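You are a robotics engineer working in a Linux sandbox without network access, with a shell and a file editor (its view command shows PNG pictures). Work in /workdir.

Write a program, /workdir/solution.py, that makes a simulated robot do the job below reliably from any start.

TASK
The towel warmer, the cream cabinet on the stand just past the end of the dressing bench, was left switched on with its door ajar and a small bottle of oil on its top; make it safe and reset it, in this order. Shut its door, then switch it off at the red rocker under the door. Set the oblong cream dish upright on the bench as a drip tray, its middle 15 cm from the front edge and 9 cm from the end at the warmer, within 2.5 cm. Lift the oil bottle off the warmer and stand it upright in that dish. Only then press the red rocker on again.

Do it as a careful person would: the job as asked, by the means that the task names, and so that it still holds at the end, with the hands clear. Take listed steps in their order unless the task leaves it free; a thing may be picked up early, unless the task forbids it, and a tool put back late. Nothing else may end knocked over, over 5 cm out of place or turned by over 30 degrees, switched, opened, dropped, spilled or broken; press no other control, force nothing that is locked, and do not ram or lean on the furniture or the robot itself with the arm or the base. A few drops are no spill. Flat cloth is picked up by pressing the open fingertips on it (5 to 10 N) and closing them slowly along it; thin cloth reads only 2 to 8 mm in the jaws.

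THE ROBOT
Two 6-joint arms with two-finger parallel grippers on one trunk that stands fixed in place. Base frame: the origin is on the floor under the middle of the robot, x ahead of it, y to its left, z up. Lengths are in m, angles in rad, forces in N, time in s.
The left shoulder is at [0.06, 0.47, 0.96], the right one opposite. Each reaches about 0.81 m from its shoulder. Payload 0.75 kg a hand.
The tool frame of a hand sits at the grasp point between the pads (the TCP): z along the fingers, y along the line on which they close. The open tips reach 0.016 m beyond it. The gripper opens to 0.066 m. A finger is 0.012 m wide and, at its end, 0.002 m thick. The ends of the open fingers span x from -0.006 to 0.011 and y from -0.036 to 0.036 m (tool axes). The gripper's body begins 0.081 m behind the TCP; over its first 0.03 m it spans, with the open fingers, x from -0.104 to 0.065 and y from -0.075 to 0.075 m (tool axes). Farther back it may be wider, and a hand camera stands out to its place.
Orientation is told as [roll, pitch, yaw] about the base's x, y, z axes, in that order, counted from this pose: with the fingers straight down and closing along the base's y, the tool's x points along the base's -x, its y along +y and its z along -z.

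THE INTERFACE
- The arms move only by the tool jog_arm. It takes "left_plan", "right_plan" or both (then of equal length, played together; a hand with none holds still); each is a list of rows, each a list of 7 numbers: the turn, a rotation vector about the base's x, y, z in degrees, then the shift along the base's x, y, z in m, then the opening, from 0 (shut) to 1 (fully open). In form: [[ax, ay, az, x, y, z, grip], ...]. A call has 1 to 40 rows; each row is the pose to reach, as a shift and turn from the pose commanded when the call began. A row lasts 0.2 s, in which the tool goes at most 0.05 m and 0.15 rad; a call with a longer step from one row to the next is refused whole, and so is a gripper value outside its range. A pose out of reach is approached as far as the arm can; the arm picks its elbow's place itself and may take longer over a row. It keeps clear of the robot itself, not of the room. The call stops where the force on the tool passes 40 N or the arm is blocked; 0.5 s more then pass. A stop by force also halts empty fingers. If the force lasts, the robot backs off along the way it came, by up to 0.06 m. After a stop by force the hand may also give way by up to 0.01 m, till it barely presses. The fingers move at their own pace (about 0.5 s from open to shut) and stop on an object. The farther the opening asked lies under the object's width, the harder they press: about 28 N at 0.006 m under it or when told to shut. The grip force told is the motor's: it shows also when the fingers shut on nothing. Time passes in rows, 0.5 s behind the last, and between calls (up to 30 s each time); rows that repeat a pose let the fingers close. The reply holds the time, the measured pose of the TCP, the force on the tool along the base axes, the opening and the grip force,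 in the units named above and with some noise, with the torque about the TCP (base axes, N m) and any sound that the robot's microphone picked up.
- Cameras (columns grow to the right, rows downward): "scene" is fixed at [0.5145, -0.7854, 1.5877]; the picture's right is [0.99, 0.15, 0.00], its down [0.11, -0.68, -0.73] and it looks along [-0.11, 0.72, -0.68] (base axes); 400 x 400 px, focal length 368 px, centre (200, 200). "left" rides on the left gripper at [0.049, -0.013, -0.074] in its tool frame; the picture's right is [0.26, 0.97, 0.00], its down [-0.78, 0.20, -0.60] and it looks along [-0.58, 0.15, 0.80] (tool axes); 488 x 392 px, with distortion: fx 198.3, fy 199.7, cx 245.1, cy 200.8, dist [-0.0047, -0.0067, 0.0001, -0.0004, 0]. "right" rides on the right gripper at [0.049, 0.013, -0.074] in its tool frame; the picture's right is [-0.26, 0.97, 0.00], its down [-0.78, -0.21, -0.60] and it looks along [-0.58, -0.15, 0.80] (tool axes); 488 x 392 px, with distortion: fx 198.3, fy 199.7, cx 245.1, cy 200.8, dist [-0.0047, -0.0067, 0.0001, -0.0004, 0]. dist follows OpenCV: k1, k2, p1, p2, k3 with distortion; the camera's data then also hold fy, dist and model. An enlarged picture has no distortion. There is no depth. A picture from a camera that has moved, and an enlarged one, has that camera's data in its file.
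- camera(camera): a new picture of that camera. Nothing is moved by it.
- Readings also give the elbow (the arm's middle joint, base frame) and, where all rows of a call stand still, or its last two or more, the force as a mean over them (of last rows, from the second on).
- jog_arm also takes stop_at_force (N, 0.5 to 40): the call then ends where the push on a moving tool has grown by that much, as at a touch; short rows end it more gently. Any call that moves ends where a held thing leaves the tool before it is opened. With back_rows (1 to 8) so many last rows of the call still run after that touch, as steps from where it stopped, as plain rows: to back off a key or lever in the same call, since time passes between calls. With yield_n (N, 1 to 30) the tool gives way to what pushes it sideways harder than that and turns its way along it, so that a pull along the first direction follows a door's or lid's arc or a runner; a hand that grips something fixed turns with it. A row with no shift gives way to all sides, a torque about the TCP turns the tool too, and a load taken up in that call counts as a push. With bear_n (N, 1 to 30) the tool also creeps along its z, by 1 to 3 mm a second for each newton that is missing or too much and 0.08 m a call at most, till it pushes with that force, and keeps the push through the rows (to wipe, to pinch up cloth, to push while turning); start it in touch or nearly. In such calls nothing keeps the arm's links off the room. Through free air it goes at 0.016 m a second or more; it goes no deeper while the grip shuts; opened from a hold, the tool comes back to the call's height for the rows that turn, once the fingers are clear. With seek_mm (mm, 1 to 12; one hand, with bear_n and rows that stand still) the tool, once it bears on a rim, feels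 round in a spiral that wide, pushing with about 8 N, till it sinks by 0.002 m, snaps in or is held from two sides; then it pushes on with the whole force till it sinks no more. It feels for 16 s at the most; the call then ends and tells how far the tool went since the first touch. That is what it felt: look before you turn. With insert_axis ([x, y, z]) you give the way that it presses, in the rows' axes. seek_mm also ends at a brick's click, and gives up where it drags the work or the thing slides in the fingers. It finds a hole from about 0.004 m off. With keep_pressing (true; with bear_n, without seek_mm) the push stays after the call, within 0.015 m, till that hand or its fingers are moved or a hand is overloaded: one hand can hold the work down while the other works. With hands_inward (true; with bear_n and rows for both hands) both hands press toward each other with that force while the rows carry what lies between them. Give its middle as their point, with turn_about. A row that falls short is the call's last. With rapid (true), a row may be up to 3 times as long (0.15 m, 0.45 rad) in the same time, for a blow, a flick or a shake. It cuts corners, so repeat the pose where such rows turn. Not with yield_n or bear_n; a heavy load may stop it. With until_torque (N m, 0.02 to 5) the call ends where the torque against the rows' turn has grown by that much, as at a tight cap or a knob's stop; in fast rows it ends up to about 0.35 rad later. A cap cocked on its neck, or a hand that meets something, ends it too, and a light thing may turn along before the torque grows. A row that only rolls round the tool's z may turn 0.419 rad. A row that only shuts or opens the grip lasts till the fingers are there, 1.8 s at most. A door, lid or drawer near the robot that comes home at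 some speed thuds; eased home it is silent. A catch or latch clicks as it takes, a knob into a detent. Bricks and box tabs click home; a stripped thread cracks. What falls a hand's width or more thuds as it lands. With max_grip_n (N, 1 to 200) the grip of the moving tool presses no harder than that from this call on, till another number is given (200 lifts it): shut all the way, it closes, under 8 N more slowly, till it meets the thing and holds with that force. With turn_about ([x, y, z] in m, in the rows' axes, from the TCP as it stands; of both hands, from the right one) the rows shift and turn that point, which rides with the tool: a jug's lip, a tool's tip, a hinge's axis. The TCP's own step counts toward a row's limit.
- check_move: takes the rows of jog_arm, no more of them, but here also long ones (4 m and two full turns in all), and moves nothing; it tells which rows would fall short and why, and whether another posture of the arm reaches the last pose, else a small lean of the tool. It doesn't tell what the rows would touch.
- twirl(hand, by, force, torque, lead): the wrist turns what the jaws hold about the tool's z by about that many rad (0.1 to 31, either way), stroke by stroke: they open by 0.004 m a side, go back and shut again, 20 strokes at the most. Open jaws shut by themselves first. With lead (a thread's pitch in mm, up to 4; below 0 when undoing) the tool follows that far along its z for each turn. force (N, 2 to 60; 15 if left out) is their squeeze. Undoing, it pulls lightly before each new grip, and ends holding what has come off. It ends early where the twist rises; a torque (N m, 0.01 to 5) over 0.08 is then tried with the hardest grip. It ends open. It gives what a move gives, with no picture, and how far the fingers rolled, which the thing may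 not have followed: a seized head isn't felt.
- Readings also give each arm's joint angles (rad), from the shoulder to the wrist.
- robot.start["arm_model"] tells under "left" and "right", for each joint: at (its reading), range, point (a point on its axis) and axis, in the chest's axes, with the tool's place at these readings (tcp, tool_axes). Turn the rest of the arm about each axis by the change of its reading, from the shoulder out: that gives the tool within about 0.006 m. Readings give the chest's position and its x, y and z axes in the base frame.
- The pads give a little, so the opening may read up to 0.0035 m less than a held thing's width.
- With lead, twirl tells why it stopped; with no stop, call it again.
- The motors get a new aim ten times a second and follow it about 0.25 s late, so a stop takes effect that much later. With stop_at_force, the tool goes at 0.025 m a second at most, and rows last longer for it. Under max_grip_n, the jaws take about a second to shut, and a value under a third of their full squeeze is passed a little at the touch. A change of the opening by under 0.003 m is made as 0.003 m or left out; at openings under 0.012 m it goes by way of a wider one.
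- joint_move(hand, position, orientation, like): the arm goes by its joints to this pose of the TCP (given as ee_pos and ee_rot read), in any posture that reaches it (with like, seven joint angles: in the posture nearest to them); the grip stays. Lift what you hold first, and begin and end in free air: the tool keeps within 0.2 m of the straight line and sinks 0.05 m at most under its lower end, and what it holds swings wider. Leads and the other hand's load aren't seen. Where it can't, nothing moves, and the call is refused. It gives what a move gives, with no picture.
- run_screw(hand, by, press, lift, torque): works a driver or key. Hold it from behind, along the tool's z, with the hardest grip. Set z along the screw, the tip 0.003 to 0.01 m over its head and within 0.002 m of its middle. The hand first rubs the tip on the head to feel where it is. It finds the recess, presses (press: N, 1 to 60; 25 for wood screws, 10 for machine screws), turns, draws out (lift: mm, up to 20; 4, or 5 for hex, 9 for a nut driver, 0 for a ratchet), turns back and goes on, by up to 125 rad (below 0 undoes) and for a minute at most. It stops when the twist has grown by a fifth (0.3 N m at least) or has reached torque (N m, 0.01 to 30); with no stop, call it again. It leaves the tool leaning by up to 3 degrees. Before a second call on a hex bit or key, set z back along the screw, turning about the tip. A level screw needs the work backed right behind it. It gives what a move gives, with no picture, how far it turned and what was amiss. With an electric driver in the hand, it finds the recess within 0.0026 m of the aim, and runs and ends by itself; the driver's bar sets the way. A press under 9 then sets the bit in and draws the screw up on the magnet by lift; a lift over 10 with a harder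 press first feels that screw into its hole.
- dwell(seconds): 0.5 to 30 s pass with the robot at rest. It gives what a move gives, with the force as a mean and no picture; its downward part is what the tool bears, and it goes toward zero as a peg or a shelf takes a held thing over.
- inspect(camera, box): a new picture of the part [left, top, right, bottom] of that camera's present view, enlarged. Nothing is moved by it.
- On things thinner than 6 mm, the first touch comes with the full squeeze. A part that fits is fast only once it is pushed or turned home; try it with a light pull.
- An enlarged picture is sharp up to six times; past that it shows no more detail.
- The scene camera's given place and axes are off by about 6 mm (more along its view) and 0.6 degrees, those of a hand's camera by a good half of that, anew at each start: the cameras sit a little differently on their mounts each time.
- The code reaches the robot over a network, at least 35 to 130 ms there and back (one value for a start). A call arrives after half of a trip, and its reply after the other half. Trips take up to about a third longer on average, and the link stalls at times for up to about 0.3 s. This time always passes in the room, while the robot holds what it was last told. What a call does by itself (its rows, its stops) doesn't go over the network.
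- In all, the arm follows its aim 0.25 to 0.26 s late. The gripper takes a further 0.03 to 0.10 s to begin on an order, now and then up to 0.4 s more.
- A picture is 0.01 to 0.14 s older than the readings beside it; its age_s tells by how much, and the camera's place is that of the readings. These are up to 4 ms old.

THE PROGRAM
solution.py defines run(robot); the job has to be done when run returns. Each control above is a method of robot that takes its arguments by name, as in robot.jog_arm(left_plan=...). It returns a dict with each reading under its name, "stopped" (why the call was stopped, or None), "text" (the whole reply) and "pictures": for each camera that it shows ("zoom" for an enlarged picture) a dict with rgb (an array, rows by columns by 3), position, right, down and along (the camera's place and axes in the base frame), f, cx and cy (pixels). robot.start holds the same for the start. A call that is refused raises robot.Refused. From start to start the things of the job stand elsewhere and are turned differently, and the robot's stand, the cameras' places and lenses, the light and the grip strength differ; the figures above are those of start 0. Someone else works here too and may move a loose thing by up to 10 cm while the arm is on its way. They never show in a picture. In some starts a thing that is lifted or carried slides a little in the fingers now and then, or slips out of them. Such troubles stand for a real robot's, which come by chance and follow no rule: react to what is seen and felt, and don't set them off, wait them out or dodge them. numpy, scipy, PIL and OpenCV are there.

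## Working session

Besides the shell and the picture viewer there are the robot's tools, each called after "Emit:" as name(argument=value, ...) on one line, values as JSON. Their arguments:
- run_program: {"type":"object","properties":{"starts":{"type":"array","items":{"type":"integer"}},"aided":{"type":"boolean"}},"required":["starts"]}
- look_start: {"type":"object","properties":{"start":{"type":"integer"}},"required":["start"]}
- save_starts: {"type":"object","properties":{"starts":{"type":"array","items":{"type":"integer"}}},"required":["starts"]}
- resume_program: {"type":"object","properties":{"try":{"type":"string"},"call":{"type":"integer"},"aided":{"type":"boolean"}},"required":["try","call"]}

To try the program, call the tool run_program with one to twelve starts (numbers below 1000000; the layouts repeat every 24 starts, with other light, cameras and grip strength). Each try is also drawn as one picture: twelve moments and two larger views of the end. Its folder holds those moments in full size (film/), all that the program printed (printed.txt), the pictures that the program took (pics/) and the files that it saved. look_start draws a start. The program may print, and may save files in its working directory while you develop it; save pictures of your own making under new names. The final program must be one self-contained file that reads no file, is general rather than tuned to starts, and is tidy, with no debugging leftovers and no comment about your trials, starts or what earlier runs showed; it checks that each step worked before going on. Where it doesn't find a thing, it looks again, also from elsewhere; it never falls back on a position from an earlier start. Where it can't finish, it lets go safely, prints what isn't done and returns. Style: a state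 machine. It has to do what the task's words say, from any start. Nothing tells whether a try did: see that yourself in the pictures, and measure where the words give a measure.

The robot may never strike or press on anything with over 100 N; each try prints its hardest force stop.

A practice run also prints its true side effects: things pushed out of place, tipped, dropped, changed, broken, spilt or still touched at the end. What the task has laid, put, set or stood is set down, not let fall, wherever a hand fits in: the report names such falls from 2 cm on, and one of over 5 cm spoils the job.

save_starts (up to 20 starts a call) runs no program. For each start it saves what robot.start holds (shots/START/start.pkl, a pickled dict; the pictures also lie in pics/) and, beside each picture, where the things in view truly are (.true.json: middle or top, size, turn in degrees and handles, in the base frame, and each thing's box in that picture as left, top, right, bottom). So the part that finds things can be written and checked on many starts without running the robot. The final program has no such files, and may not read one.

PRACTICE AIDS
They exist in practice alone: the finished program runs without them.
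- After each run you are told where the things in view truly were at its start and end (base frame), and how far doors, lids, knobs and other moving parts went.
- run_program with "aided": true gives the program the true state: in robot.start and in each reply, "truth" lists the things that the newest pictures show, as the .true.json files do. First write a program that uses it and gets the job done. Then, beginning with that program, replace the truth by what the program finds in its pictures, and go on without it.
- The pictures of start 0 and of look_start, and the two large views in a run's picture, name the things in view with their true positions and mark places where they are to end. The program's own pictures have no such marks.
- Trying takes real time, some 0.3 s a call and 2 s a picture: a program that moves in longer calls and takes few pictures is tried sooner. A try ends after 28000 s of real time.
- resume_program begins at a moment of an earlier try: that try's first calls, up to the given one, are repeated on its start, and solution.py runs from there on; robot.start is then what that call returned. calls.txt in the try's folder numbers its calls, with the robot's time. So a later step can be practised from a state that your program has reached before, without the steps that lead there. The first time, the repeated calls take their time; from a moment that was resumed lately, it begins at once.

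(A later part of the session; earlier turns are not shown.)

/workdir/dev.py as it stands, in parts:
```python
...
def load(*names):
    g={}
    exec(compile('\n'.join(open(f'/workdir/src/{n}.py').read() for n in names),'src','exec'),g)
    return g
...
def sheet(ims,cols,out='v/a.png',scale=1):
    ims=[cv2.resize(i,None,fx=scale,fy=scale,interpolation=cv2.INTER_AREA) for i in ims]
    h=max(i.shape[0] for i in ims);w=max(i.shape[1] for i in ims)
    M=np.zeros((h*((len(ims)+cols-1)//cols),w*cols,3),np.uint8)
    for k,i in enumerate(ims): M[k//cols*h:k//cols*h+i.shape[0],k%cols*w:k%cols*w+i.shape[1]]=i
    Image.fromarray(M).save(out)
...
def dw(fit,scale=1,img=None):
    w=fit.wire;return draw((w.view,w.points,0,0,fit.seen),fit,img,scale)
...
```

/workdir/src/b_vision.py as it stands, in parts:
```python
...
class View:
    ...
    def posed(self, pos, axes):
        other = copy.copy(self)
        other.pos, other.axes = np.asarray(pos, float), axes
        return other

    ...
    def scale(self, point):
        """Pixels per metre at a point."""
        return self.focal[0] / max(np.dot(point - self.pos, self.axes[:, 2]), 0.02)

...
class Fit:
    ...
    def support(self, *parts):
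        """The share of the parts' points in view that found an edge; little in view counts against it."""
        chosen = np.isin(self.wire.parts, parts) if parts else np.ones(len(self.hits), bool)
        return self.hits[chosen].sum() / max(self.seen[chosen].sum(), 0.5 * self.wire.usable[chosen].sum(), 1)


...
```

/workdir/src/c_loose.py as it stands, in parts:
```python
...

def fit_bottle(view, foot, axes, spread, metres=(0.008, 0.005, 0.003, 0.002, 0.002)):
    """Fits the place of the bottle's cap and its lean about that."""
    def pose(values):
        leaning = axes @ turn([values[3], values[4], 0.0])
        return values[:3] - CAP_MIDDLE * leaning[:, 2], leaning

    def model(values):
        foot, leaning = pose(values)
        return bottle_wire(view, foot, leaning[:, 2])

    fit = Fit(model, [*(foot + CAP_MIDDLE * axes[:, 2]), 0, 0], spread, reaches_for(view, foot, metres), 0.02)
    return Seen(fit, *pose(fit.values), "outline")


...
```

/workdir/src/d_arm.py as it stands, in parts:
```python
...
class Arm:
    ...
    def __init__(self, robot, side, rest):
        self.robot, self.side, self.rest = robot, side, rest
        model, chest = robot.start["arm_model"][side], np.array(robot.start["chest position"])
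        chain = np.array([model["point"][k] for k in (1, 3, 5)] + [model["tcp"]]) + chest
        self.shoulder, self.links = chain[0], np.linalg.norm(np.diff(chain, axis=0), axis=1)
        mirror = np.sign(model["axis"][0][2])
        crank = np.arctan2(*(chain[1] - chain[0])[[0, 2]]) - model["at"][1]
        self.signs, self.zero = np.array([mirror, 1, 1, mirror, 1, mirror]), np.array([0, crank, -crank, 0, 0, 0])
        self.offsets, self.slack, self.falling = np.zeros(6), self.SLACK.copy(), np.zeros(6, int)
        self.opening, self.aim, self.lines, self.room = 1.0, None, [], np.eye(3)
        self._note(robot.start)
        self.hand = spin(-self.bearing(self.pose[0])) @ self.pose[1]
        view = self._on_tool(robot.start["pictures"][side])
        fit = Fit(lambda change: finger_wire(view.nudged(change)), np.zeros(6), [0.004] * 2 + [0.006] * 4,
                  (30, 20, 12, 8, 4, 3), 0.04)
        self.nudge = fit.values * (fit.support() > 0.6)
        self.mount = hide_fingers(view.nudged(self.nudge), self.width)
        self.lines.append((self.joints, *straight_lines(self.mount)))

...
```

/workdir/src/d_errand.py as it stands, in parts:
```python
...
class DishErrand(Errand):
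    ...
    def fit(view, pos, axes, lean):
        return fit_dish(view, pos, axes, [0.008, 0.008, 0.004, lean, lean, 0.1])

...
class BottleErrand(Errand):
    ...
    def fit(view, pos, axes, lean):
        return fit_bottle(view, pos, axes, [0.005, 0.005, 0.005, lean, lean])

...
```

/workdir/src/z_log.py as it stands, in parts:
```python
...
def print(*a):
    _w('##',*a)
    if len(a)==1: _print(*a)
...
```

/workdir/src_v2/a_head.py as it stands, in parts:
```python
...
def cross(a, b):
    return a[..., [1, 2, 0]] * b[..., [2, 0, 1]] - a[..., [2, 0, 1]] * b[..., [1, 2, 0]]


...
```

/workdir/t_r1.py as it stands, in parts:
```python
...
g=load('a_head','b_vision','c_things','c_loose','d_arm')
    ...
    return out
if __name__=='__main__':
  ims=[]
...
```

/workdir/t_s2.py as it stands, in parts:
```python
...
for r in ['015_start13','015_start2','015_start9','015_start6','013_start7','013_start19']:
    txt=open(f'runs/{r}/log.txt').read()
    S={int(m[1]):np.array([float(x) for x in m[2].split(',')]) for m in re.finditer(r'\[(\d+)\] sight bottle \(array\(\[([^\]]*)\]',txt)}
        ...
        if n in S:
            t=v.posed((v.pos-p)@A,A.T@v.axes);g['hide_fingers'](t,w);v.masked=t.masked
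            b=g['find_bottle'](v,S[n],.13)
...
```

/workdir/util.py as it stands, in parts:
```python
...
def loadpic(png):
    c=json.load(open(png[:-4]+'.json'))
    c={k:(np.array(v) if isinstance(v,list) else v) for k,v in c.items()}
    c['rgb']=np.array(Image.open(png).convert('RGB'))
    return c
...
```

```bash
cd /workdir && awk '/===== stand_bottle/{f=1} /===== switch_on/{f=0} f' runs/017_start13/log.txt | cut -c1-190 | tail -70
```

```text
[251] hold bottle d=[ 5.6 -0.4 -4.3] turn=[0.2 7.5 0.1] up=[0.109 0.071 0.991] foot=[ 0.4866 -0.177   0.8662]  0.88
      truth bottle [0.502, -0.183, 0.907] 8
      truth lid [0.506, -0.18, 0.941] 8
[252] t=261.5 r _play p=[ 0.4982 -0.1693  0.9364] lag=[-0.4 -0.6 -3.6] w=0.0221 F=[0.3, 2.2, 5.5] 
      truth lid [0.506, -0.18, 0.942] 8
[253] t=262.2 r _play p=[ 0.4976 -0.1694  0.9371] lag=[-0.9 -0.7 -1. ] w=0.0221 F=[14.5, 10.9, -1.6] 
      truth bottle [0.502, -0.183, 0.906] 7
      truth lid [0.506, -0.18, 0.941] 7
[254] t=263.2 r _play p=[ 0.4984 -0.1701  0.9367] lag=[-0.  -1.2  0.5] w=0.0221 F=[13.6, 11.0, -2.2] 
      truth bottle [0.502, -0.183, 0.904] 7
      truth lid [0.505, -0.18, 0.938] 7
[255] t=263.9 r _play p=[ 0.4977 -0.1706  0.9345] lag=[-0.6 -1.6  0.2] w=0.0221 F=[13.9, 10.8, -1.6] 
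      truth bottle [0.503, -0.182, 0.903] 6
      truth lid [0.506, -0.18, 0.937] 6
[256] t=264.7 r _play p=[ 0.4983 -0.1699  0.9341] lag=[ 0.1 -0.9  1.7] w=0.0221 F=[13.6, 11.6, -1.6] 
      truth bottle [0.502, -0.182, 0.9] 6
      truth lid [0.505, -0.18, 0.935] 6
[257] t=265.4 r _play p=[ 0.4977 -0.1704  0.9311] lag=[-0.5 -1.3  0.7] w=0.0221 F=[14.3, 10.6, -1.9] 
      truth bottle [0.503, -0.182, 0.9] 6
      truth lid [0.506, -0.18, 0.934] 6
[258] t=266.4 r _play p=[ 0.4978 -0.1703  0.9303] lag=[-0.2 -1.1  1.8] w=0.0221 F=[14.4, 9.3, -0.3] 
      truth bottle [0.503, -0.182, 0.899] 5
      truth lid [0.506, -0.18, 0.934] 5
[259] t=267.1 r _play p=[ 0.4981 -0.17    0.9298] lag=[ 0.1 -0.7  3.2] w=0.0221 F=[14.8, 11.3, 0.5] 
[260] t=267.9 r _play p=[ 0.4981 -0.1702  0.9296] lag=[ 0.2 -0.9  5. ] w=0.0221 F=[12.6, 9.0, 1.3] 
[260] t=267.9 r feel p=[ 0.4981 -0.1702  0.9296] err=[ 1.2 -0.  24.2] rot=3.6 w=0.0221 F=[12.6, 9.0, 1.3] 
[261] hold bottle d=[-0.6  0.1 -0.6] turn=[ 0.2  0.3 -0.1] up=[0.057 0.035 0.998] foot=[ 0.4902 -0.1752  0.854 ]  0.8
## touch [ 0.4902 -0.1752  0.854 ] [ 0.4947 -0.1726  0.8441] 0.8676470588235294 [-0.0032 -0.0021 -0.    ]
      truth bottle [0.506, -0.18, 0.914] 1
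      truth lid [0.506, -0.18, 0.948] 1
[263] t=269.2 r glide p=[ 0.4984 -0.1704  0.9454] err=[1.4 0.4 3.3] rot=0.4 w=0.0221 F=[3.1, 1.4, -8.5] 
[264] hold bottle d=[0.6 0.9 0.6] turn=[-0.2  0.   0.2] up=[-0.003 -0.008  1.   ] foot=[ 0.4947 -0.1716  0.8684]  0.61
      truth bottle [0.505, -0.181, 0.911] 1
      truth lid [0.505, -0.181, 0.945] 1
[265] t=270.1 r _play p=[ 0.4974 -0.1711  0.9413] lag=[-0.9 -0.7 -2.1] w=0.0221 F=[-9.8, -8.1, -0.2] 
      truth bottle [0.505, -0.18, 0.907] 1
      truth lid [0.505, -0.18, 0.942] 1
[266] t=270.9 r _play p=[ 0.4977 -0.1698  0.9387] lag=[-0.6  0.6 -2.7] w=0.0221 F=[-0.8, -0.4, 3.8] 
      truth bottle [0.504, -0.18, 0.905] 1
      truth lid [0.505, -0.179, 0.939] 1
[267] t=271.6 r _play p=[ 0.4973 -0.1694  0.936 ] lag=[-0.9  1.1 -3.4] w=0.0221 F=[-0.1, 0.2, 5.2] 
      truth bottle [0.505, -0.181, 0.903] 1
      truth lid [0.505, -0.181, 0.938] 1
[268] t=272.4 r _play p=[ 0.4974 -0.1709  0.9338] lag=[-0.8 -0.4 -3.7] w=0.0221 F=[2.4, 0.8, 6.5] 
      truth bottle [0.504, -0.181, 0.901] 1
      truth lid [0.505, -0.181, 0.936] 1
[269] t=273.1 r _play p=[ 0.497  -0.1712  0.9327] lag=[-1.1 -0.6 -2.8] w=0.0221 F=[2.0, -0.2, 6.6] 
      truth bottle [0.505, -0.181, 0.9] 1
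      truth lid [0.505, -0.181, 0.934] 1
[270] t=273.9 r _play p=[ 0.4975 -0.171   0.9312] lag=[-0.6 -0.4 -2.3] w=0.0221 F=[2.8, 0.7, 6.4] 
      truth bottle [0.505, -0.181, 0.899] 1
[271] t=274.6 r _play p=[ 0.4974 -0.1712  0.9307] lag=[-0.6 -0.5 -0.9] w=0.0221 F=[4.1, 1.3, 7.4] 
      truth bottle [0.505, -0.181, 0.9] 2
      truth lid [0.506, -0.18, 0.934] 2
[272] t=275.4 r _play p=[ 0.498  -0.1707  0.9313] lag=[0.1 0.  1.7] w=0.0221 F=[2.8, 1.3, 9.6] 
      truth bottle [0.505, -0.18, 0.9] 2
[273] t=276.1 r _play p=[ 0.4981 -0.1706  0.9298] lag=[0.2 0.2 2.2] w=0.0221 F=[2.3, 0.9, 10.2] 
      truth bottle [0.505, -0.18, 0.9] 3
      truth lid [0.507, -0.179, 0.934] 3
[274] t=276.9 r _play p=[ 0.4987 -0.1695  0.9307] lag=[0.9 1.3 5.1] w=0.0221 F=[1.1, -0.2, 11.1] 
[274] t=276.9 r feel p=[ 0.4987 -0.1695  0.9307] err=[ 1.4  1.7 24.8] rot=0.8 w=0.0221 F=[1.1, -0.2, 11.1] 
[275] hold bottle d=[-2.7 -0.7  2.2] turn=[ 0.1 -4.5  0.3] up=[-0.076 -0.049  0.996] foot=[ 0.499  -0.1697  0.8538]  0.85
## touch [ 0.499  -0.1697  0.8538] [ 0.4952 -0.1727  0.8439] 0.75 [0.0052 0.0036 0.    ]
      truth bottle [0.504, -0.181, 0.899] 0
      truth lid [0.504, -0.181, 0.934] 0
[277] t=279.7 r grip p=[ 0.4972 -0.1713  0.9219]  w=0.066 F=[0.7, 1.5, 5.1] 
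[278] t=281.7 r glide p=[ 0.4593 -0.1973  0.9745] err=[-1.8 -1.5 -2. ] rot=0.2 w=0.066 F=[13.0, 8.5, -2.5] 
===== take_stock
[279] t=284.4 r glide p=[ 0.2579 -0.3348  1.1596] err=[-0.4 -0.1 -0.4] rot=0.7 w=0.066 F=[0.6, 1.6, -8.0] 
## stock [ 0.5042 -0.1776  0.8492] [ 0.0056  0.002  -0.0008] 0.8014705882352942 [ 0.5034 -0.1775  0.8572] 0.7777777777777778 0.014114572014457314
```

```bash
cd /workdir && cat > t_s3.py <<'E'
from t_r1 import *
import re,sys
def zooms(r):
    Z=pickle.load(open(f'runs/{r}/zlog.pkl','rb'));txt=open(f'runs/{r}/log.txt').read()
    fs=[f for f in sorted(glob.glob(f'runs/{r}/pics/*_zoom.png')) if loadpic(f)['position'][2]<1.5]
    assert len(fs)==len(Z),(len(fs),len(Z))
    H={};tr=None;lid=None;dish=None
    for l in txt.split('\n'):
        m=re.match(r'\s+truth bottle \[(.*)\] (\d+)',l)
        if m: tr=(np.array(eval(m[1])),int(m[2]))
        m=re.match(r'\s+truth lid \[(.*)\] (\d+)',l)
        if m: lid=np.array(eval(m[1]))
        m=re.match(r'\s+truth p dish \[(.*)\] (\d+)',l)
        if m: dish=np.array(eval(m[1]))
        m=re.match(r'\[(\d+)\] hold bottle .* up=\[(.*?)\] foot=\[(.*?)\]',l)
        if m: H[int(m[1])]=(np.array([float(x) for x in m[2].split()]),np.array([float(x) for x in m[3].split()]),tr,lid,dish)
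    out=[]
    for f,(n,side,pos,axes,w,(p,A),off) in zip(fs,Z):
        if n in H:
            v=g['View'](loadpic(f)).posed(pos,axes);t=v.posed((v.pos-p)@A,A.T@v.axes);g['hide_fingers'](t,w);v.masked=t.masked
            out.append((n,side,v,(p,A),*H[n]))
    return out
def axes_of(up): 
    up=g['unit'](up);return g['turn'](np.cross([0,0,1.],up))
if __name__=='__main__':
    ims=[]
    for r in sys.argv[1:]:
        for n,side,v,(p,A),up,foot,tr,lid,dish in zooms(r):
            if side=='left' or n<int(170): continue
            b=g['fit_bottle'](v,foot,axes_of(up),[.005]*3+[.1]*2,(0.001,))
            im=dw(b.fit);cv2.putText(im,f'{n} true {tr[1]} est {np.degrees(np.arccos(up[2])):.0f}',(5,20),0,.6,(0,0,255),2);ims.append(im)
            print(r,n,v.rgb.shape,v.scale(foot),up,tr,(lid-tr[0])/.034)
    sheet(ims,6,scale=.6)
E
python t_s3.py 017_start13 017_start8
```

```text
017_start13 217 (392, 488, 3) 3044.759923682601 [-0.079 -0.02   0.997] (array([ 0.399, -0.039,  0.86 ]), 3) [-0.0294  0.0294  1.0294]
017_start13 221 (392, 488, 3) 3125.7644161115422 [0.066 0.033 0.997] (array([ 0.44 , -0.151,  0.937]), 5) [0.0588 0.0294 1.    ]
017_start13 224 (392, 488, 3) 2887.1727945089056 [-0.134 -0.037  0.99 ] (array([ 0.502, -0.181,  0.936]), 1) [0.0294 0.     1.0294]
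017_start13 227 (392, 488, 3) 3151.7030394502895 [0.14 0.02 0.99] (array([ 0.502, -0.182,  0.911]), 9) [0.1471 0.0294 1.    ]
017_start13 236 (392, 488, 3) 3129.564798299094 [0.09  0.016 0.996] (array([ 0.503, -0.18 ,  0.899]), 6) [0.1176 0.0294 1.    ]
017_start13 239 (392, 488, 3) 3120.532481581162 [0.012 0.    1.   ] (array([ 0.504, -0.18 ,  0.909]), 1) [0.     0.     1.0294]
017_start13 248 (392, 488, 3) 2990.1047947485445 [-0.098 -0.067  0.993] (array([ 0.504, -0.18 ,  0.899]), 2) [0.0294 0.0294 1.0294]
017_start13 251 (392, 488, 3) 3186.2542693387627 [0.109 0.071 0.991] (array([ 0.502, -0.182,  0.912]), 9) [0.1176 0.0882 1.    ]
017_start13 261 (392, 488, 3) 3147.207125908239 [0.057 0.035 0.998] (array([ 0.503, -0.182,  0.899]), 5) [0.0882 0.0588 1.0294]
017_start13 264 (392, 488, 3) 3129.3367864181128 [-0.003 -0.008  1.   ] (array([ 0.506, -0.18 ,  0.914]), 1) [0. 0. 1.]
017_start13 275 (392, 488, 3) 3039.708506690013 [-0.076 -0.049  0.996] (array([ 0.505, -0.18 ,  0.9  ]), 3) [0.0588 0.0294 1.    ]
017_start8 170 (392, 488, 3) 3195.1048460528336 [-0. -0.  1.] (array([ 0.515, -0.049,  0.925]), 0) [0. 0. 1.]
017_start8 173 (392, 488, 3) 3170.0033344779863 [-0.001 -0.007  1.   ] (array([ 0.602, -0.083,  0.924]), 0) [0.     0.     1.0294]
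017_start8 176 (392, 488, 3) 3183.8199070194237 [0.002 0.003 1.   ] (array([ 0.6  , -0.085,  0.905]), 1) [0. 0. 1.]
017_start8 183 (392, 488, 3) 3072.491764591873 [-0.078 -0.05   0.996] (array([ 0.602, -0.085,  0.899]), 1) [0.0294 0.0294 1.0294]
017_start8 186 (392, 488, 3) 3234.5862491060516 [0.081 0.058 0.995] (array([ 0.599, -0.086,  0.909]), 6) [0.0882 0.0588 1.    ]
017_start8 190 (392, 488, 3) 3205.8769759525258 [0.07  0.048 0.996] (array([ 0.598, -0.086,  0.91 ]), 6) [0.0588 0.0588 1.    ]
017_start8 193 (392, 488, 3) 3203.501335112858 [-0.001  0.001  1.   ] (array([ 0.59 , -0.087,  0.925]), 1) [0.0294 0.     1.0294]
017_start8 210 (392, 488, 3) 3220.5996046719933 [0.004 0.004 1.   ] (array([ 0.59 , -0.088,  0.899]), 1) [0.0294 0.0294 1.0294]
017_start8 213 (392, 488, 3) 3204.7360546597997 [-0.005 -0.006  1.   ] (array([ 0.599, -0.082,  0.913]), 0) [0.     0.     1.0294]
017_start8 224 (392, 488, 3) 3244.0313118599374 [0.051 0.042 0.998] (array([ 0.599, -0.084,  0.899]), 3) [0.0294 0.0294 1.0294]
```

View /workdir/v/a.png

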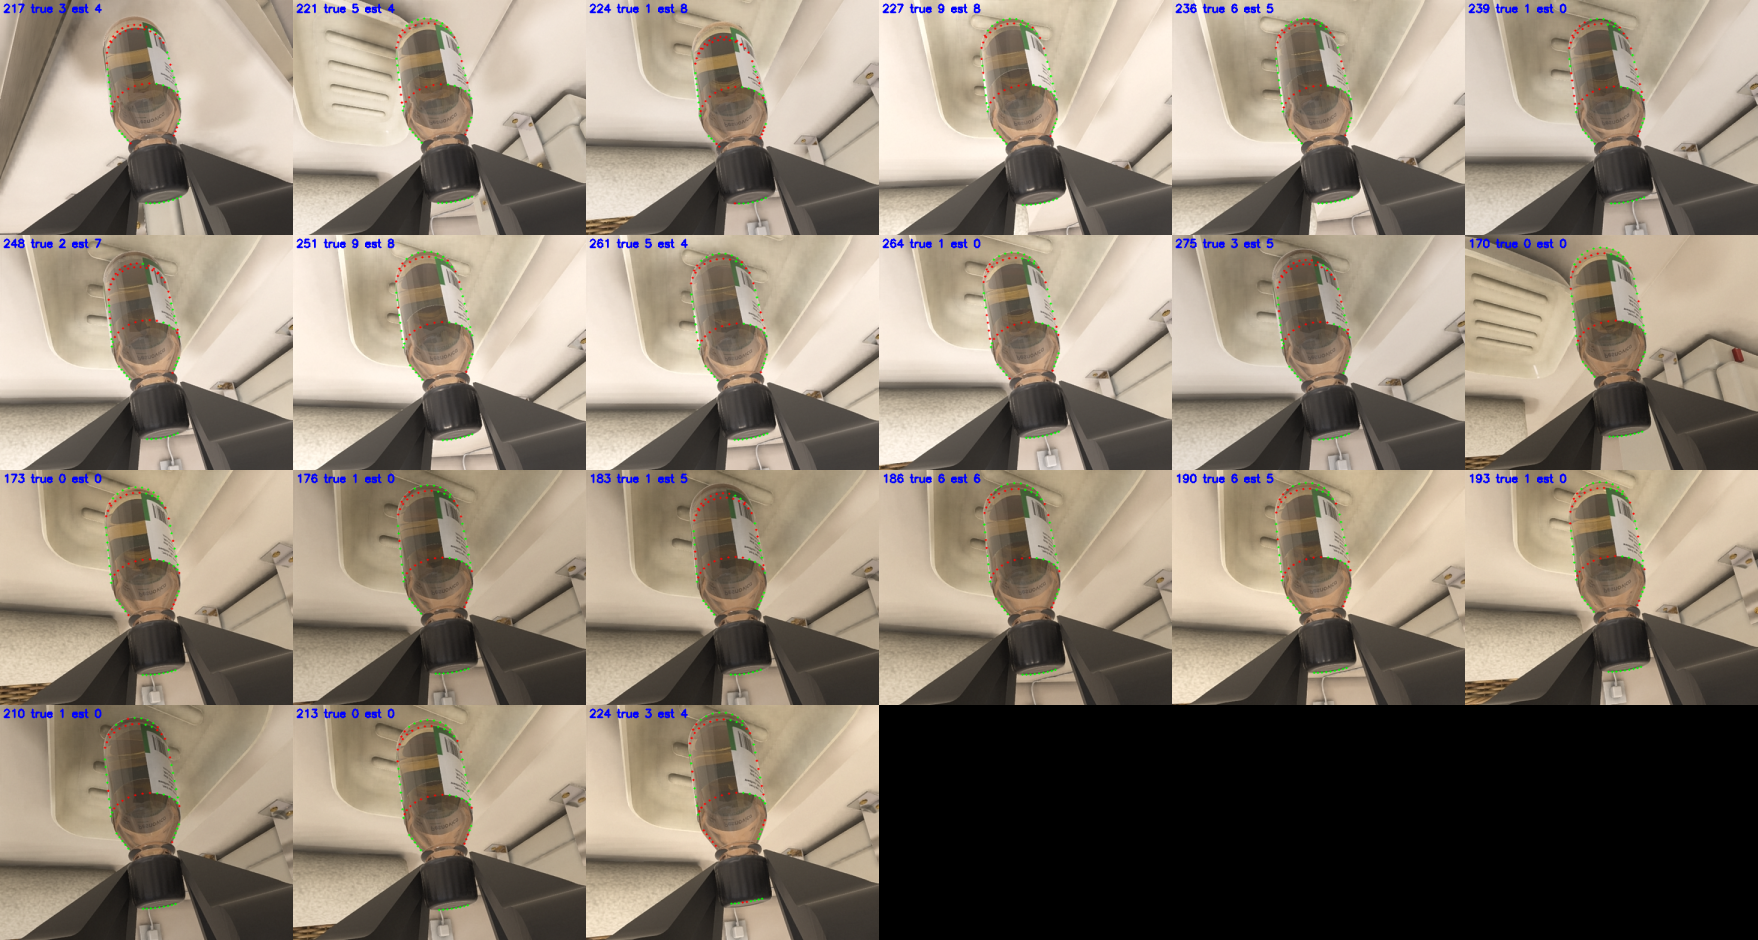

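```bash
cd /workdir && cat > t_s4.py <<'E'
from t_s3 import *
data=[]
for s in (13,9,19,4,8,0):
    for d in zooms(f'017_start{s}'): data.append((s,*d))
pickle.dump([(s,n,side,v.rgb,v.pos,v.axes,v.focal,v.centre,v.masked,pose,up,foot,tr,lid,dish) for s,n,side,v,pose,up,foot,tr,lid,dish in data],open('holds.pkl','wb'))
for s,n,side,v,(p,A),up,foot,tr,lid,dish in data:
    if s not in(13,8,4): continue
    tu=g['unit'](lid-tr[0]);R=axes_of(up);out=[]
    sw=lambda u:np.degrees(np.cross([0,0,1.],u)@A[:,1])
    for a in (0,.08,-.08,.16,-.16):
        S=g['turn'](a*A[:,1])
        b=g['fit_bottle'](v,p+S@(foot-p),S@R,[.005]*3+[.1]*2,(.004,.003,.002,.002))
        out.append(f"{sw(b.axes[:,2]):5.1f}:{b.fit.hits.sum():2d},{b.fit.support('foot'):.1f}")
    print(s,n,side[0],f'true {sw(tu):5.1f} ({tr[1]}) was {sw(up):5.1f} |',*out)
E
python t_s4.py
```

```text
13 173 l true  -0.8 (2) was   1.0 |   1.1:36,0.0   1.1:36,0.0   1.0:36,0.0   1.2:36,0.0   0.9:36,0.0
13 175 l true   0.9 (1) was   0.3 |   0.4:34,0.0   0.5:34,0.0   0.2:35,0.0   0.6:34,0.0   0.0:34,0.0
13 178 l true  -1.4 (1) was   0.3 |   0.4:36,0.0   0.3:35,0.0   0.1:35,0.0   0.5:35,0.0  -0.1:34,0.0
13 180 l true   0.0 (1) was  -1.2 |  -1.2:33,0.0  -0.9:31,0.0  -1.3:32,0.0  -0.5:29,0.0 -11.5:25,0.0
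13 184 l true   0.0 (1) was   3.0 |   3.1:34,0.0   3.2:35,0.0   2.9:33,0.0   3.3:34,0.0   2.2:29,0.0
13 217 r true   0.3 (3) was  -3.6 |  -3.5:34,0.2   0.9:41,0.8  -3.7:33,0.2   1.0:41,0.8 -11.4:22,0.0
13 221 r true   3.7 (5) was   4.2 |   4.2:44,0.7   4.3:41,0.7   0.1:33,0.2   4.4:42,0.7  -0.1:35,0.2
13 224 r true   1.4 (1) was  -7.6 |  -4.6:34,0.2   0.1:38,0.7 -11.3:18,0.0   0.2:38,0.7 -17.6:18,0.1
13 227 r true   8.2 (9) was   7.7 |   7.8:47,0.8   7.9:48,0.8   5.8:33,0.0   7.9:48,0.8   3.6:31,0.2
13 236 r true   6.7 (6) was   5.0 |   5.0:44,0.7   5.1:43,0.7   1.6:30,0.1   5.1:43,0.7   0.9:30,0.1
13 239 r true   0.0 (1) was   0.6 |   0.3:38,0.5   0.4:38,0.5  -3.7:34,0.2   0.5:38,0.5  -4.1:33,0.2
13 248 r true   2.3 (2) was  -6.8 |  -4.7:37,0.4   0.8:39,0.6  -5.3:38,0.4   0.9:41,0.6  -9.6:30,0.1
13 251 r true   8.3 (9) was   7.5 |   7.7:47,0.7   7.7:46,0.7   3.4:36,0.2   7.8:46,0.7   3.1:35,0.2
13 261 r true   5.9 (5) was   3.8 |   3.8:43,0.7   3.9:43,0.7   0.8:34,0.1   4.0:43,0.7  -0.6:31,0.2
13 264 r true   0.0 (1) was  -0.4 |  -0.4:41,0.8  -0.3:41,0.8  -4.7:35,0.2  -0.3:41,0.8  -5.0:38,0.2
13 275 r true   3.7 (3) was  -5.2 |  -3.1:37,0.2   1.4:38,0.7  -4.0:34,0.2   1.6:39,0.7  -5.4:35,0.2
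4 124 l true  -0.7 (2) was  -2.3 |  -2.4:35,0.0  -2.3:35,0.0  -2.5:35,0.0  -2.2:35,0.0  -2.6:35,0.0
4 126 l true   3.8 (4) was   2.1 |   1.3:34,0.0   1.5:35,0.0   2.0:35,0.0   1.6:34,0.0   0.5:35,0.0
4 129 l true   1.2 (1) was   0.2 |   0.2:35,0.0   0.3:35,0.0   0.1:35,0.0   0.4:35,0.0  -0.1:36,0.0
4 131 l true   0.0 (1) was   0.1 |   0.1:33,0.0   0.2:33,0.0   0.0:34,0.0   0.0:32,0.0  -0.1:34,0.0
4 135 l true   0.1 (2) was   0.4 |   0.3:35,0.0   0.4:35,0.0   0.2:35,0.0   0.5:35,0.0   0.1:35,0.0
4 163 r true   0.0 (0) was  -0.6 |  -0.7:45,0.9  -0.6:46,0.9  -5.6:33,0.3  -0.5:44,0.9 -10.0:27,0.0
4 167 r true   0.0 (1) was  -9.4 |  -7.8:31,0.1  -0.1:44,1.0 -14.5:24,0.2  -0.0:44,1.0 -17.2:23,0.2
4 171 r true  10.9 (10) was   9.3 |   9.4:46,0.8   9.5:46,0.8   3.6:33,0.3   9.5:47,0.9  -1.6:28,0.1
4 174 r true   0.0 (1) was  -0.3 |  -0.3:37,0.6  -0.2:39,0.6  -5.7:30,0.2  -0.1:38,0.6  -5.9:31,0.2
4 182 r true   0.0 (1) was  -0.6 |  -0.5:36,0.4  -0.4:35,0.4  -5.8:32,0.2  -0.3:36,0.4  -6.1:31,0.2
4 185 r true   0.0 (1) was  -0.3 |  -0.5:41,0.8  -0.4:39,0.8  -5.8:31,0.2  -0.3:40,0.8  -6.1:32,0.2
4 192 r true   1.1 (1) was  -6.2 |  -6.3:31,0.2  -0.9:36,0.6  -6.7:32,0.2  -0.8:36,0.6 -13.3:22,0.1
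4 195 r true   5.7 (6) was   4.9 |   5.1:46,0.7   5.2:44,0.7  -0.6:34,0.2   5.3:44,0.7  -4.9:26,0.0
4 211 r true   2.4 (3) was   1.7 |   1.7:41,0.5   1.8:41,0.5  -3.6:32,0.2   1.9:41,0.5  -4.2:30,0.2
4 214 r true   1.1 (2) was   0.4 |   0.4:44,0.9   0.5:43,0.9  -5.1:32,0.2   0.6:44,0.9  -5.6:33,0.2
4 226 r true   4.6 (4) was  -4.9 |  -3.9:34,0.2   2.8:34,0.4  -4.2:34,0.2   3.0:35,0.4  -8.9:30,0.1
8 123 l true   0.0 (0) was  -3.8 |  -3.9:38,0.0  -3.8:38,0.0  -3.9:37,0.0  -3.8:38,0.0  -3.8:36,0.0
8 125 l true   2.7 (5) was   0.1 |   0.1:37,0.0   0.2:37,0.0   0.1:37,0.0   0.2:37,0.0   0.0:35,0.0
8 127 l true   3.7 (5) was  -0.1 |  -0.1:33,0.0  -0.0:32,0.0  -0.2:33,0.0   0.0:33,0.0  -3.5:25,0.0
8 129 l true   3.5 (4) was  -0.1 |  -0.1:33,0.0  -0.0:33,0.0   2.2:35,0.0   0.0:33,0.0  -3.5:27,0.0
8 133 l true   3.7 (5) was   1.8 |   1.9:32,0.0   1.9:32,0.0   1.8:32,0.0   0.1:35,0.0   1.5:30,0.0
8 167 r true  -0.2 (1) was  -0.8 |  -0.9:48,0.9  -0.8:48,0.9  -1.0:48,0.9  -0.7:48,0.9  -1.0:48,0.9
8 170 r true   0.0 (0) was   0.0 |  -0.0:50,0.9   0.0:50,0.9  -4.6:34,0.3   0.1:50,0.9  -5.1:31,0.2
8 173 r true   0.0 (0) was  -0.3 |  -0.3:46,0.9  -0.2:45,0.9  -5.1:30,0.1  -0.1:46,0.9  -5.7:30,0.2
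8 176 r true   0.0 (1) was   0.2 |   0.2:45,0.7   0.3:46,0.7  -5.1:32,0.2   0.4:46,0.7  -5.6:33,0.2
8 183 r true   2.3 (1) was  -5.3 |  -5.4:34,0.2   0.5:46,0.7  -5.9:35,0.3   0.6:45,0.7 -10.0:29,0.0
8 186 r true   6.0 (6) was   5.7 |   5.8:45,0.8   5.9:45,0.8   1.8:33,0.3   6.0:45,0.8  -0.5:33,0.3
8 190 r true   4.7 (6) was   4.9 |   4.9:46,0.7   4.9:46,0.7   0.9:33,0.3   5.0:44,0.7   0.6:33,0.2
8 193 r true   1.3 (1) was  -0.0 |  -0.0:47,0.8   0.1:47,0.8  -5.9:37,0.4   0.2:47,0.8  -6.1:34,0.2
8 210 r true   2.3 (1) was   0.3 |   0.3:44,0.6   0.4:43,0.6  -5.2:31,0.2   3.0:29,0.5  -6.0:32,0.2
8 213 r true   0.0 (0) was  -0.4 |  -0.4:48,0.8  -0.3:48,0.8  -6.1:34,0.2  -0.2:49,0.8  -6.8:30,0.2
8 224 r true   2.3 (3) was   3.8 |   3.9:36,0.8   3.9:36,0.8  -0.6:25,0.2   2.1:44,0.7  -4.0:32,0.2
```

```bash
cd /workdir && grep -v "truth lid" runs/017_start8/log.txt | awk '/^\[18[3-9]\]/{f=1} /^\[19[6]\]/{f=0} f' | cut -c1-190; echo; for s in 13 9 19 4 8 0; do grep -E " feel " runs/017_start$s/log.txt | cut -c1-150; echo; done
```

```text
[183] hold bottle d=[-3.3 -0.5  2.7] turn=[ 0.1 -4.9 -0.2] up=[-0.078 -0.05   0.996] foot=[ 0.6175 -0.083   0.8662]  0.65
## touch [ 0.6175 -0.083   0.8662] [ 0.6104 -0.0845  0.8563] 0.8088235294117647 [ 0.0086  0.0023 -0.    ]
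      truth bottle [0.599, -0.086, 0.909] 6
[185] t=201.1 r glide p=[ 0.6129 -0.0839  0.952 ] err=[ 1.7 -1.4 -3.3] rot=0.2 w=0.0221 F=[-21.9, -16.8, -5.0] 
[186] hold bottle d=[ 3.3  1.1 -4. ] turn=[-0.3  5.7  0. ] up=[0.081 0.058 0.995] foot=[ 0.6061 -0.089   0.8762]  0.83
      truth bottle [0.598, -0.086, 0.911] 6
[187] t=202.0 r _play p=[ 0.611  -0.0832  0.9541] lag=[-1.7  0.8  4. ] w=0.0221 F=[26.3, 18.7, 1.2] 
      truth bottle [0.598, -0.086, 0.91] 6
[188] t=202.8 r _play p=[ 0.6106 -0.0835  0.9525] lag=[-1.9  0.5  4.3] w=0.0221 F=[26.8, 18.4, 1.9] 
[189] t=203.6 r _play p=[ 0.6106 -0.0835  0.9525] lag=[-1.7  0.6  6.2] w=0.0221 F=[15.4, 11.4, -0.9] 
[189] t=203.6 r feel p=[ 0.6106 -0.0835  0.9525] err=[ 1.   1.2 35. ] rot=4.8 w=0.0221 F=[15.4, 11.4, -0.9] 
[190] hold bottle d=[-0.2 -0.5 -0.2] turn=[-0.  0.  0.] up=[0.07  0.048 0.996] foot=[ 0.6051 -0.0882  0.8768]  0.86
## touch [ 0.6051 -0.0882  0.8768] [ 0.6101 -0.0843  0.8562] 0.7941176470588235 [ 0.0033  0.0002 -0.    ]
      truth bottle [0.59, -0.087, 0.925] 1
[192] t=205.1 r glide p=[ 0.6011 -0.0869  0.9691] err=[-0.9  0.5  4.3] rot=0.1 w=0.0221 F=[24.3, 16.0, 1.0] 
[193] hold bottle d=[0.8 0.1 0.5] turn=[ 0.1  0.1 -0.1] up=[-0.001  0.001  1.   ] foot=[ 0.6007 -0.0879  0.8922]  0.83
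      truth bottle [0.589, -0.088, 0.922] 1
[194] t=206.0 r _play p=[ 0.6    -0.0877  0.9652] lag=[-1.2 -0.8 -2. ] w=0.0221 F=[5.0, 1.8, 4.7] 
      truth bottle [0.588, -0.089, 0.919] 1
[195] t=206.8 r _play p=[ 0.5995 -0.088   0.9631] lag=[-1.7 -1.1 -2.1] w=0.0221 F=[2.3, 0.0, 4.7] 
      truth bottle [0.588, -0.089, 0.918] 1

[30] t=26.9 l feel p=[0.4412 0.322  1.0777] err=[-42.8   5.4  -1.5] rot=1.6 w=0.0 F=[-12.0, 2.7, -3.8]  heard: click
[62] t=56.4 l feel p=[0.4625 0.1247 0.8446] err=[-11.5  -0.6  -0.4] rot=0.2 w=0.0 F=[-12.7, 10.4, 7.0]  heard: click
[112] t=111.7 r feel p=[ 0.5038 -0.2238  0.8679] err=[ 2.2 -0.7 21.2] rot=1.1 w=0.0034 F=[1.8, 0.9, 10.3] 
[149] t=152.2 r feel p=[ 0.4918 -0.218   0.8701] err=[ 1.9  0.3 23.3] rot=0.4 w=0.0031 F=[-1.8, 0.0, 9.1] 
[192] t=203.2 l feel p=[ 0.3983 -0.0365  0.8797] err=[ 3.2 -2.6 29.2] rot=1.0 w=0.0213 F=[-6.9, 11.8, 9.3] 
[235] t=251.5 r feel p=[ 0.4993 -0.1691  0.9289] err=[ 2.4  0.4 26. ] rot=5.3 w=0.0221 F=[13.0, 8.8, 1.7] 
[247] t=259.0 r feel p=[ 0.4972 -0.1694  0.9303] err=[ 2.1  1.1 25. ] rot=0.4 w=0.0221 F=[1.4, 0.2, 11.2] 
[260] t=267.9 r feel p=[ 0.4981 -0.1702  0.9296] err=[ 1.2 -0.  24.2] rot=3.6 w=0.0221 F=[12.6, 9.0, 1.3] 
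[274] t=276.9 r feel p=[ 0.4987 -0.1695  0.9307] err=[ 1.4  1.7 24.8] rot=0.8 w=0.0221 F=[1.1, -0.2, 11.1] 
[310] t=313.5 l feel p=[0.4617 0.1347 0.8443] err=[-10.   -0.6  -0.8] rot=0.4 w=0.0 F=[-13.1, 12.6, 6.5]  heard: click

[28] t=27.8 l feel p=[0.5883 0.3323 1.073 ] err=[-50.9  12.6  -6.2] rot=0.8 w=0.0 F=[-11.9, 4.7, -2.4]  heard: click
[59] t=58.8 l feel p=[0.6113 0.1333 0.8437] err=[-12.   -0.3  -1.6] rot=0.6 w=0.0 F=[-16.4, 9.9, 5.9]  heard: click
[101] t=107.4 r feel p=[ 0.66   -0.2295  0.8768] err=[ 0.8  0.4 26.3] rot=0.8 w=0.0033 F=[14.2, 4.1, 10.3] 
[146] t=165.1 l feel p=[ 0.557  -0.0349  0.8805] err=[ 1.3 -1.4 28.1] rot=0.9 w=0.0207 F=[-7.5, 7.5, 7.2] 
[187] t=216.5 r feel p=[ 0.6616 -0.1875  0.9378] err=[-2.4 -0.9 28.8] rot=0.6 w=0.021 F=[-11.3, -4.7, 5.3] 
[220] t=254.5 l feel p=[0.6098 0.1429 0.8442] err=[-11.7   0.3  -0.8] rot=0.5 w=0.0 F=[-17.8, 10.8, 7.2]  heard: click

[29] t=25.9 l feel p=[0.4904 0.3786 1.0794] err=[-47.9   8.7   0.2] rot=0.4 w=0.0 F=[-13.4, 2.4, -3.4]  heard: click
[59] t=53.8 l feel p=[0.5087 0.1712 0.8434] err=[-12.8  -0.6  -1.2] rot=0.6 w=0.0 F=[-14.5, 9.8, 7.5]  heard: click
[103] t=100.8 r feel p=[ 0.5469 -0.1719  0.8738] err=[-0.1  1.8 21.9] rot=0.9 w=0.0032 F=[4.4, 2.0, 9.6] 
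[145] t=151.3 l feel p=[0.4567 0.0157 0.8794] err=[ 0.6 -1.1 25.6] rot=0.7 w=0.02 F=[-7.5, 10.1, 8.8] 
[186] t=198.8 r feel p=[ 0.5508 -0.1271  0.9343] err=[ 1.3  0.2 26.2] rot=2.3 w=0.022 F=[17.3, 10.8, 3.2] 
[219] t=234.1 l feel p=[0.5094 0.1847 0.8444] err=[-11.9  -0.2   0.3] rot=0.2 w=0.0 F=[-9.9, 9.0, 6.5]  heard: click

[28] t=26.3 l feel p=[0.4911 0.4751 1.0791] err=[-48.3   7.9  -0.1] rot=1.0 w=0.0 F=[-12.1, -1.0, -4.4]  heard: click
[59] t=54.1 l feel p=[0.5193 0.2932 0.8469] err=[-11.   -0.5  -1.4] rot=0.5 w=0.0 F=[-12.5, 4.2, 5.9]  heard: click
[100] t=99.7 r feel p=[ 0.5494 -0.0689  0.8704] err=[ 0.8  2.6 22.7] rot=1.1 w=0.0033 F=[2.5, 2.7, 7.4] 
[139] t=149.0 l feel p=[0.4603 0.1187 0.8853] err=[ 4.1  0.7 32.4] rot=1.1 w=0.0207 F=[-8.3, 7.1, 9.8] 
[181] t=198.3 r feel p=[ 0.5541 -0.0266  0.9319] err=[-0.2 -1.3 27.7] rot=0.9 w=0.0222 F=[2.7, 4.1, 5.5] 
[191] t=204.6 r feel p=[ 0.5536 -0.0299  0.9376] err=[ 1.7 -2.7 30.4] rot=0.7 w=0.0222 F=[3.2, 2.0, 5.4] 
[210] t=218.1 r feel p=[ 0.5505 -0.0286  0.9317] err=[ 1.1  1.  18.9] rot=1.3 w=0.0222 F=[17.7, 17.1, 3.5] 
[225] t=228.2 r feel p=[ 0.5537 -0.0221  0.9319] err=[ 1.1  5.4 24.7] rot=0.7 w=0.0222 F=[5.7, 6.3, 11.5] 
[258] t=262.7 l feel p=[0.5174 0.2997 0.8481] err=[-10.6  -0.2  -0. ] rot=0.3 w=0.0 F=[-14.6, 4.3, 7.6]  heard: click

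[29] t=26.5 l feel p=[0.539  0.426  1.0785] err=[-49.4   9.5  -0.6] rot=0.6 w=0.0 F=[-14.5, 2.0, -4.9]  heard: click
[58] t=53.6 l feel p=[0.5612 0.2294 0.8443] err=[-13.8   0.7   0.4] rot=0.3 w=0.0 F=[-11.9, 6.3, 6.4]  heard: click
[99] t=99.5 r feel p=[ 0.6116 -0.1297  0.8833] err=[ 0.   2.2 28.2] rot=0.9 w=0.0032 F=[8.5, 3.3, 7.4] 
[142] t=152.2 l feel p=[0.5083 0.0644 0.879 ] err=[ 1.8 -0.7 26.6] rot=1.2 w=0.0201 F=[-9.9, 9.8, 10.7] 
[182] t=199.6 r feel p=[ 0.6137 -0.0841  0.9433] err=[ 2.4 -0.9 27.3] rot=0.5 w=0.0221 F=[12.2, 7.9, 11.2] 
[189] t=203.6 r feel p=[ 0.6106 -0.0835  0.9525] err=[ 1.   1.2 35. ] rot=4.8 w=0.0221 F=[15.4, 11.4, -0.9] 
[209] t=217.8 r feel p=[ 0.6016 -0.0873  0.9434] err=[-0.8  0.1 14.7] rot=0.3 w=0.0221 F=[5.0, 3.9, 8.4] 
[223] t=227.2 r feel p=[ 0.6107 -0.083   0.9425] err=[ 1.   0.2 24.9] rot=0.5 w=0.0221 F=[13.4, 9.6, 10.8] 
[258] t=264.1 l feel p=[0.5618 0.2419 0.8425] err=[-10.8   0.6  -1.5] rot=0.3 w=0.0 F=[-19.4, 7.4, 8.3]  heard: click

[29] t=26.4 l feel p=[0.5398 0.3325 1.0791] err=[-47.4   9.9  -0.1] rot=1.0 w=0.0 F=[-12.3, 3.6, -5.9]  heard: click
[60] t=55.8 l feel p=[0.5618 0.1186 0.8434] err=[-13.6  -0.6   0.9] rot=0.2 w=0.0 F=[-17.9, 11.8, 8.1]  heard: click
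[104] t=104.8 r feel p=[ 0.6059 -0.2078  0.8758] err=[-0.1  0.5 24.7] rot=0.5 w=0.0032 F=[7.4, 2.9, 9.7] 
[148] t=158.5 l feel p=[ 0.5073 -0.0315  0.8759] err=[ 2.3 -0.3 25.2] rot=0.6 w=0.0199 F=[-8.4, 11.9, 9.1] 
[189] t=205.6 r feel p=[ 0.6112 -0.1684  0.935 ] err=[ 1.6 -0.3 27.9] rot=2.9 w=0.0212 F=[23.7, 12.8, 1.4] 
[222] t=240.8 l feel p=[0.5627 0.1327 0.8419] err=[-12.8   0.9  -1. ] rot=0.4 w=0.0 F=[-15.4, 11.3, 5.7]  heard: click
```

```bash
cd /workdir && cat > t_s5.py <<'E'
from t_s3 import *
import time
data=[]
for s in (13,9,19,4,8,0):
    for d in zooms(f'017_start{s}'): data.append((s,*d))
for metres in ((0.008,0.005,0.003,0.002,0.002),(.004,.003,.002,.002)):
  errs={'l':[],'r':[]};t0=time.time()
  for s,n,side,v,(p,A),up,foot,tr,lid,dish in data:
    tu=g['unit'](lid-tr[0]);R=axes_of(up)
    sw=lambda u:np.degrees(np.cross([0,0,1.],u)@A[:,1])
    S0=g['turn'](np.radians(sw(tu)-sw(up))*A[:,1]);res=[]
    for pre in (0,.15,-.15):
        fits=[]
        for a in (0,.09,-.09,.18,-.18,.3,-.3):
            S=g['turn']((a+pre)*A[:,1])@S0
            fits.append(g['fit_bottle'](v,p+S@(foot-p),S@R,[.005]*3+[.1]*2,metres))
        b=max(fits,key=lambda b:b.fit.hits.sum());res.append(round(sw(b.axes[:,2])-sw(tu),1))
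    errs[side[0]].append(res+[round(b.support,2)])
  for k in errs: e=np.array(errs[k]);print(metres,k,e.mean(0).round(1),e.std(0).round(1),np.abs(e).max(0),e[:,3].min(),(time.time()-t0)/len(data)/3)
ims=[]
for s,n,side,v,(p,A),up,foot,tr,lid,dish in data:
    if side=='left' and s in(8,4,13):
        b=g['fit_bottle'](v,foot,axes_of(up),[.005]*3+[.1]*2,(0.001,));im=dw(b.fit);cv2.putText(im,f'{s} {n} true {tr[1]} est {np.degrees(np.arccos(up[2])):.0f}',(5,20),0,.6,(0,0,255),2);ims.append(im)
sheet(ims,5,scale=.7)
E
python t_s5.py
```

```text
(0.008, 0.005, 0.003, 0.002, 0.002) l [-0.3 -0.4 -0.5  0.9] [1.8 1.9 1.9 0.1] [3.8 3.8 3.9 1. ] 0.83 0.26644483386960804
(0.008, 0.005, 0.003, 0.002, 0.002) r [-0.6 -0.5 -0.7  0.8] [0.8 0.8 0.8 0.1] [2.2  2.1  2.2  0.91] 0.63 0.26644734643463397
(0.004, 0.003, 0.002, 0.002) l [-0.3 -0.2 -0.5  0.9] [1.8 1.8 1.8 0.1] [3.8 3.8 3.9 1. ] 0.81 0.1860142019059923
(0.004, 0.003, 0.002, 0.002) r [-0.6 -0.6 -0.8  0.8] [0.8 0.8 1.4 0.1] [2.3  2.1  8.4  0.91] 0.6 0.18601614797217214
```

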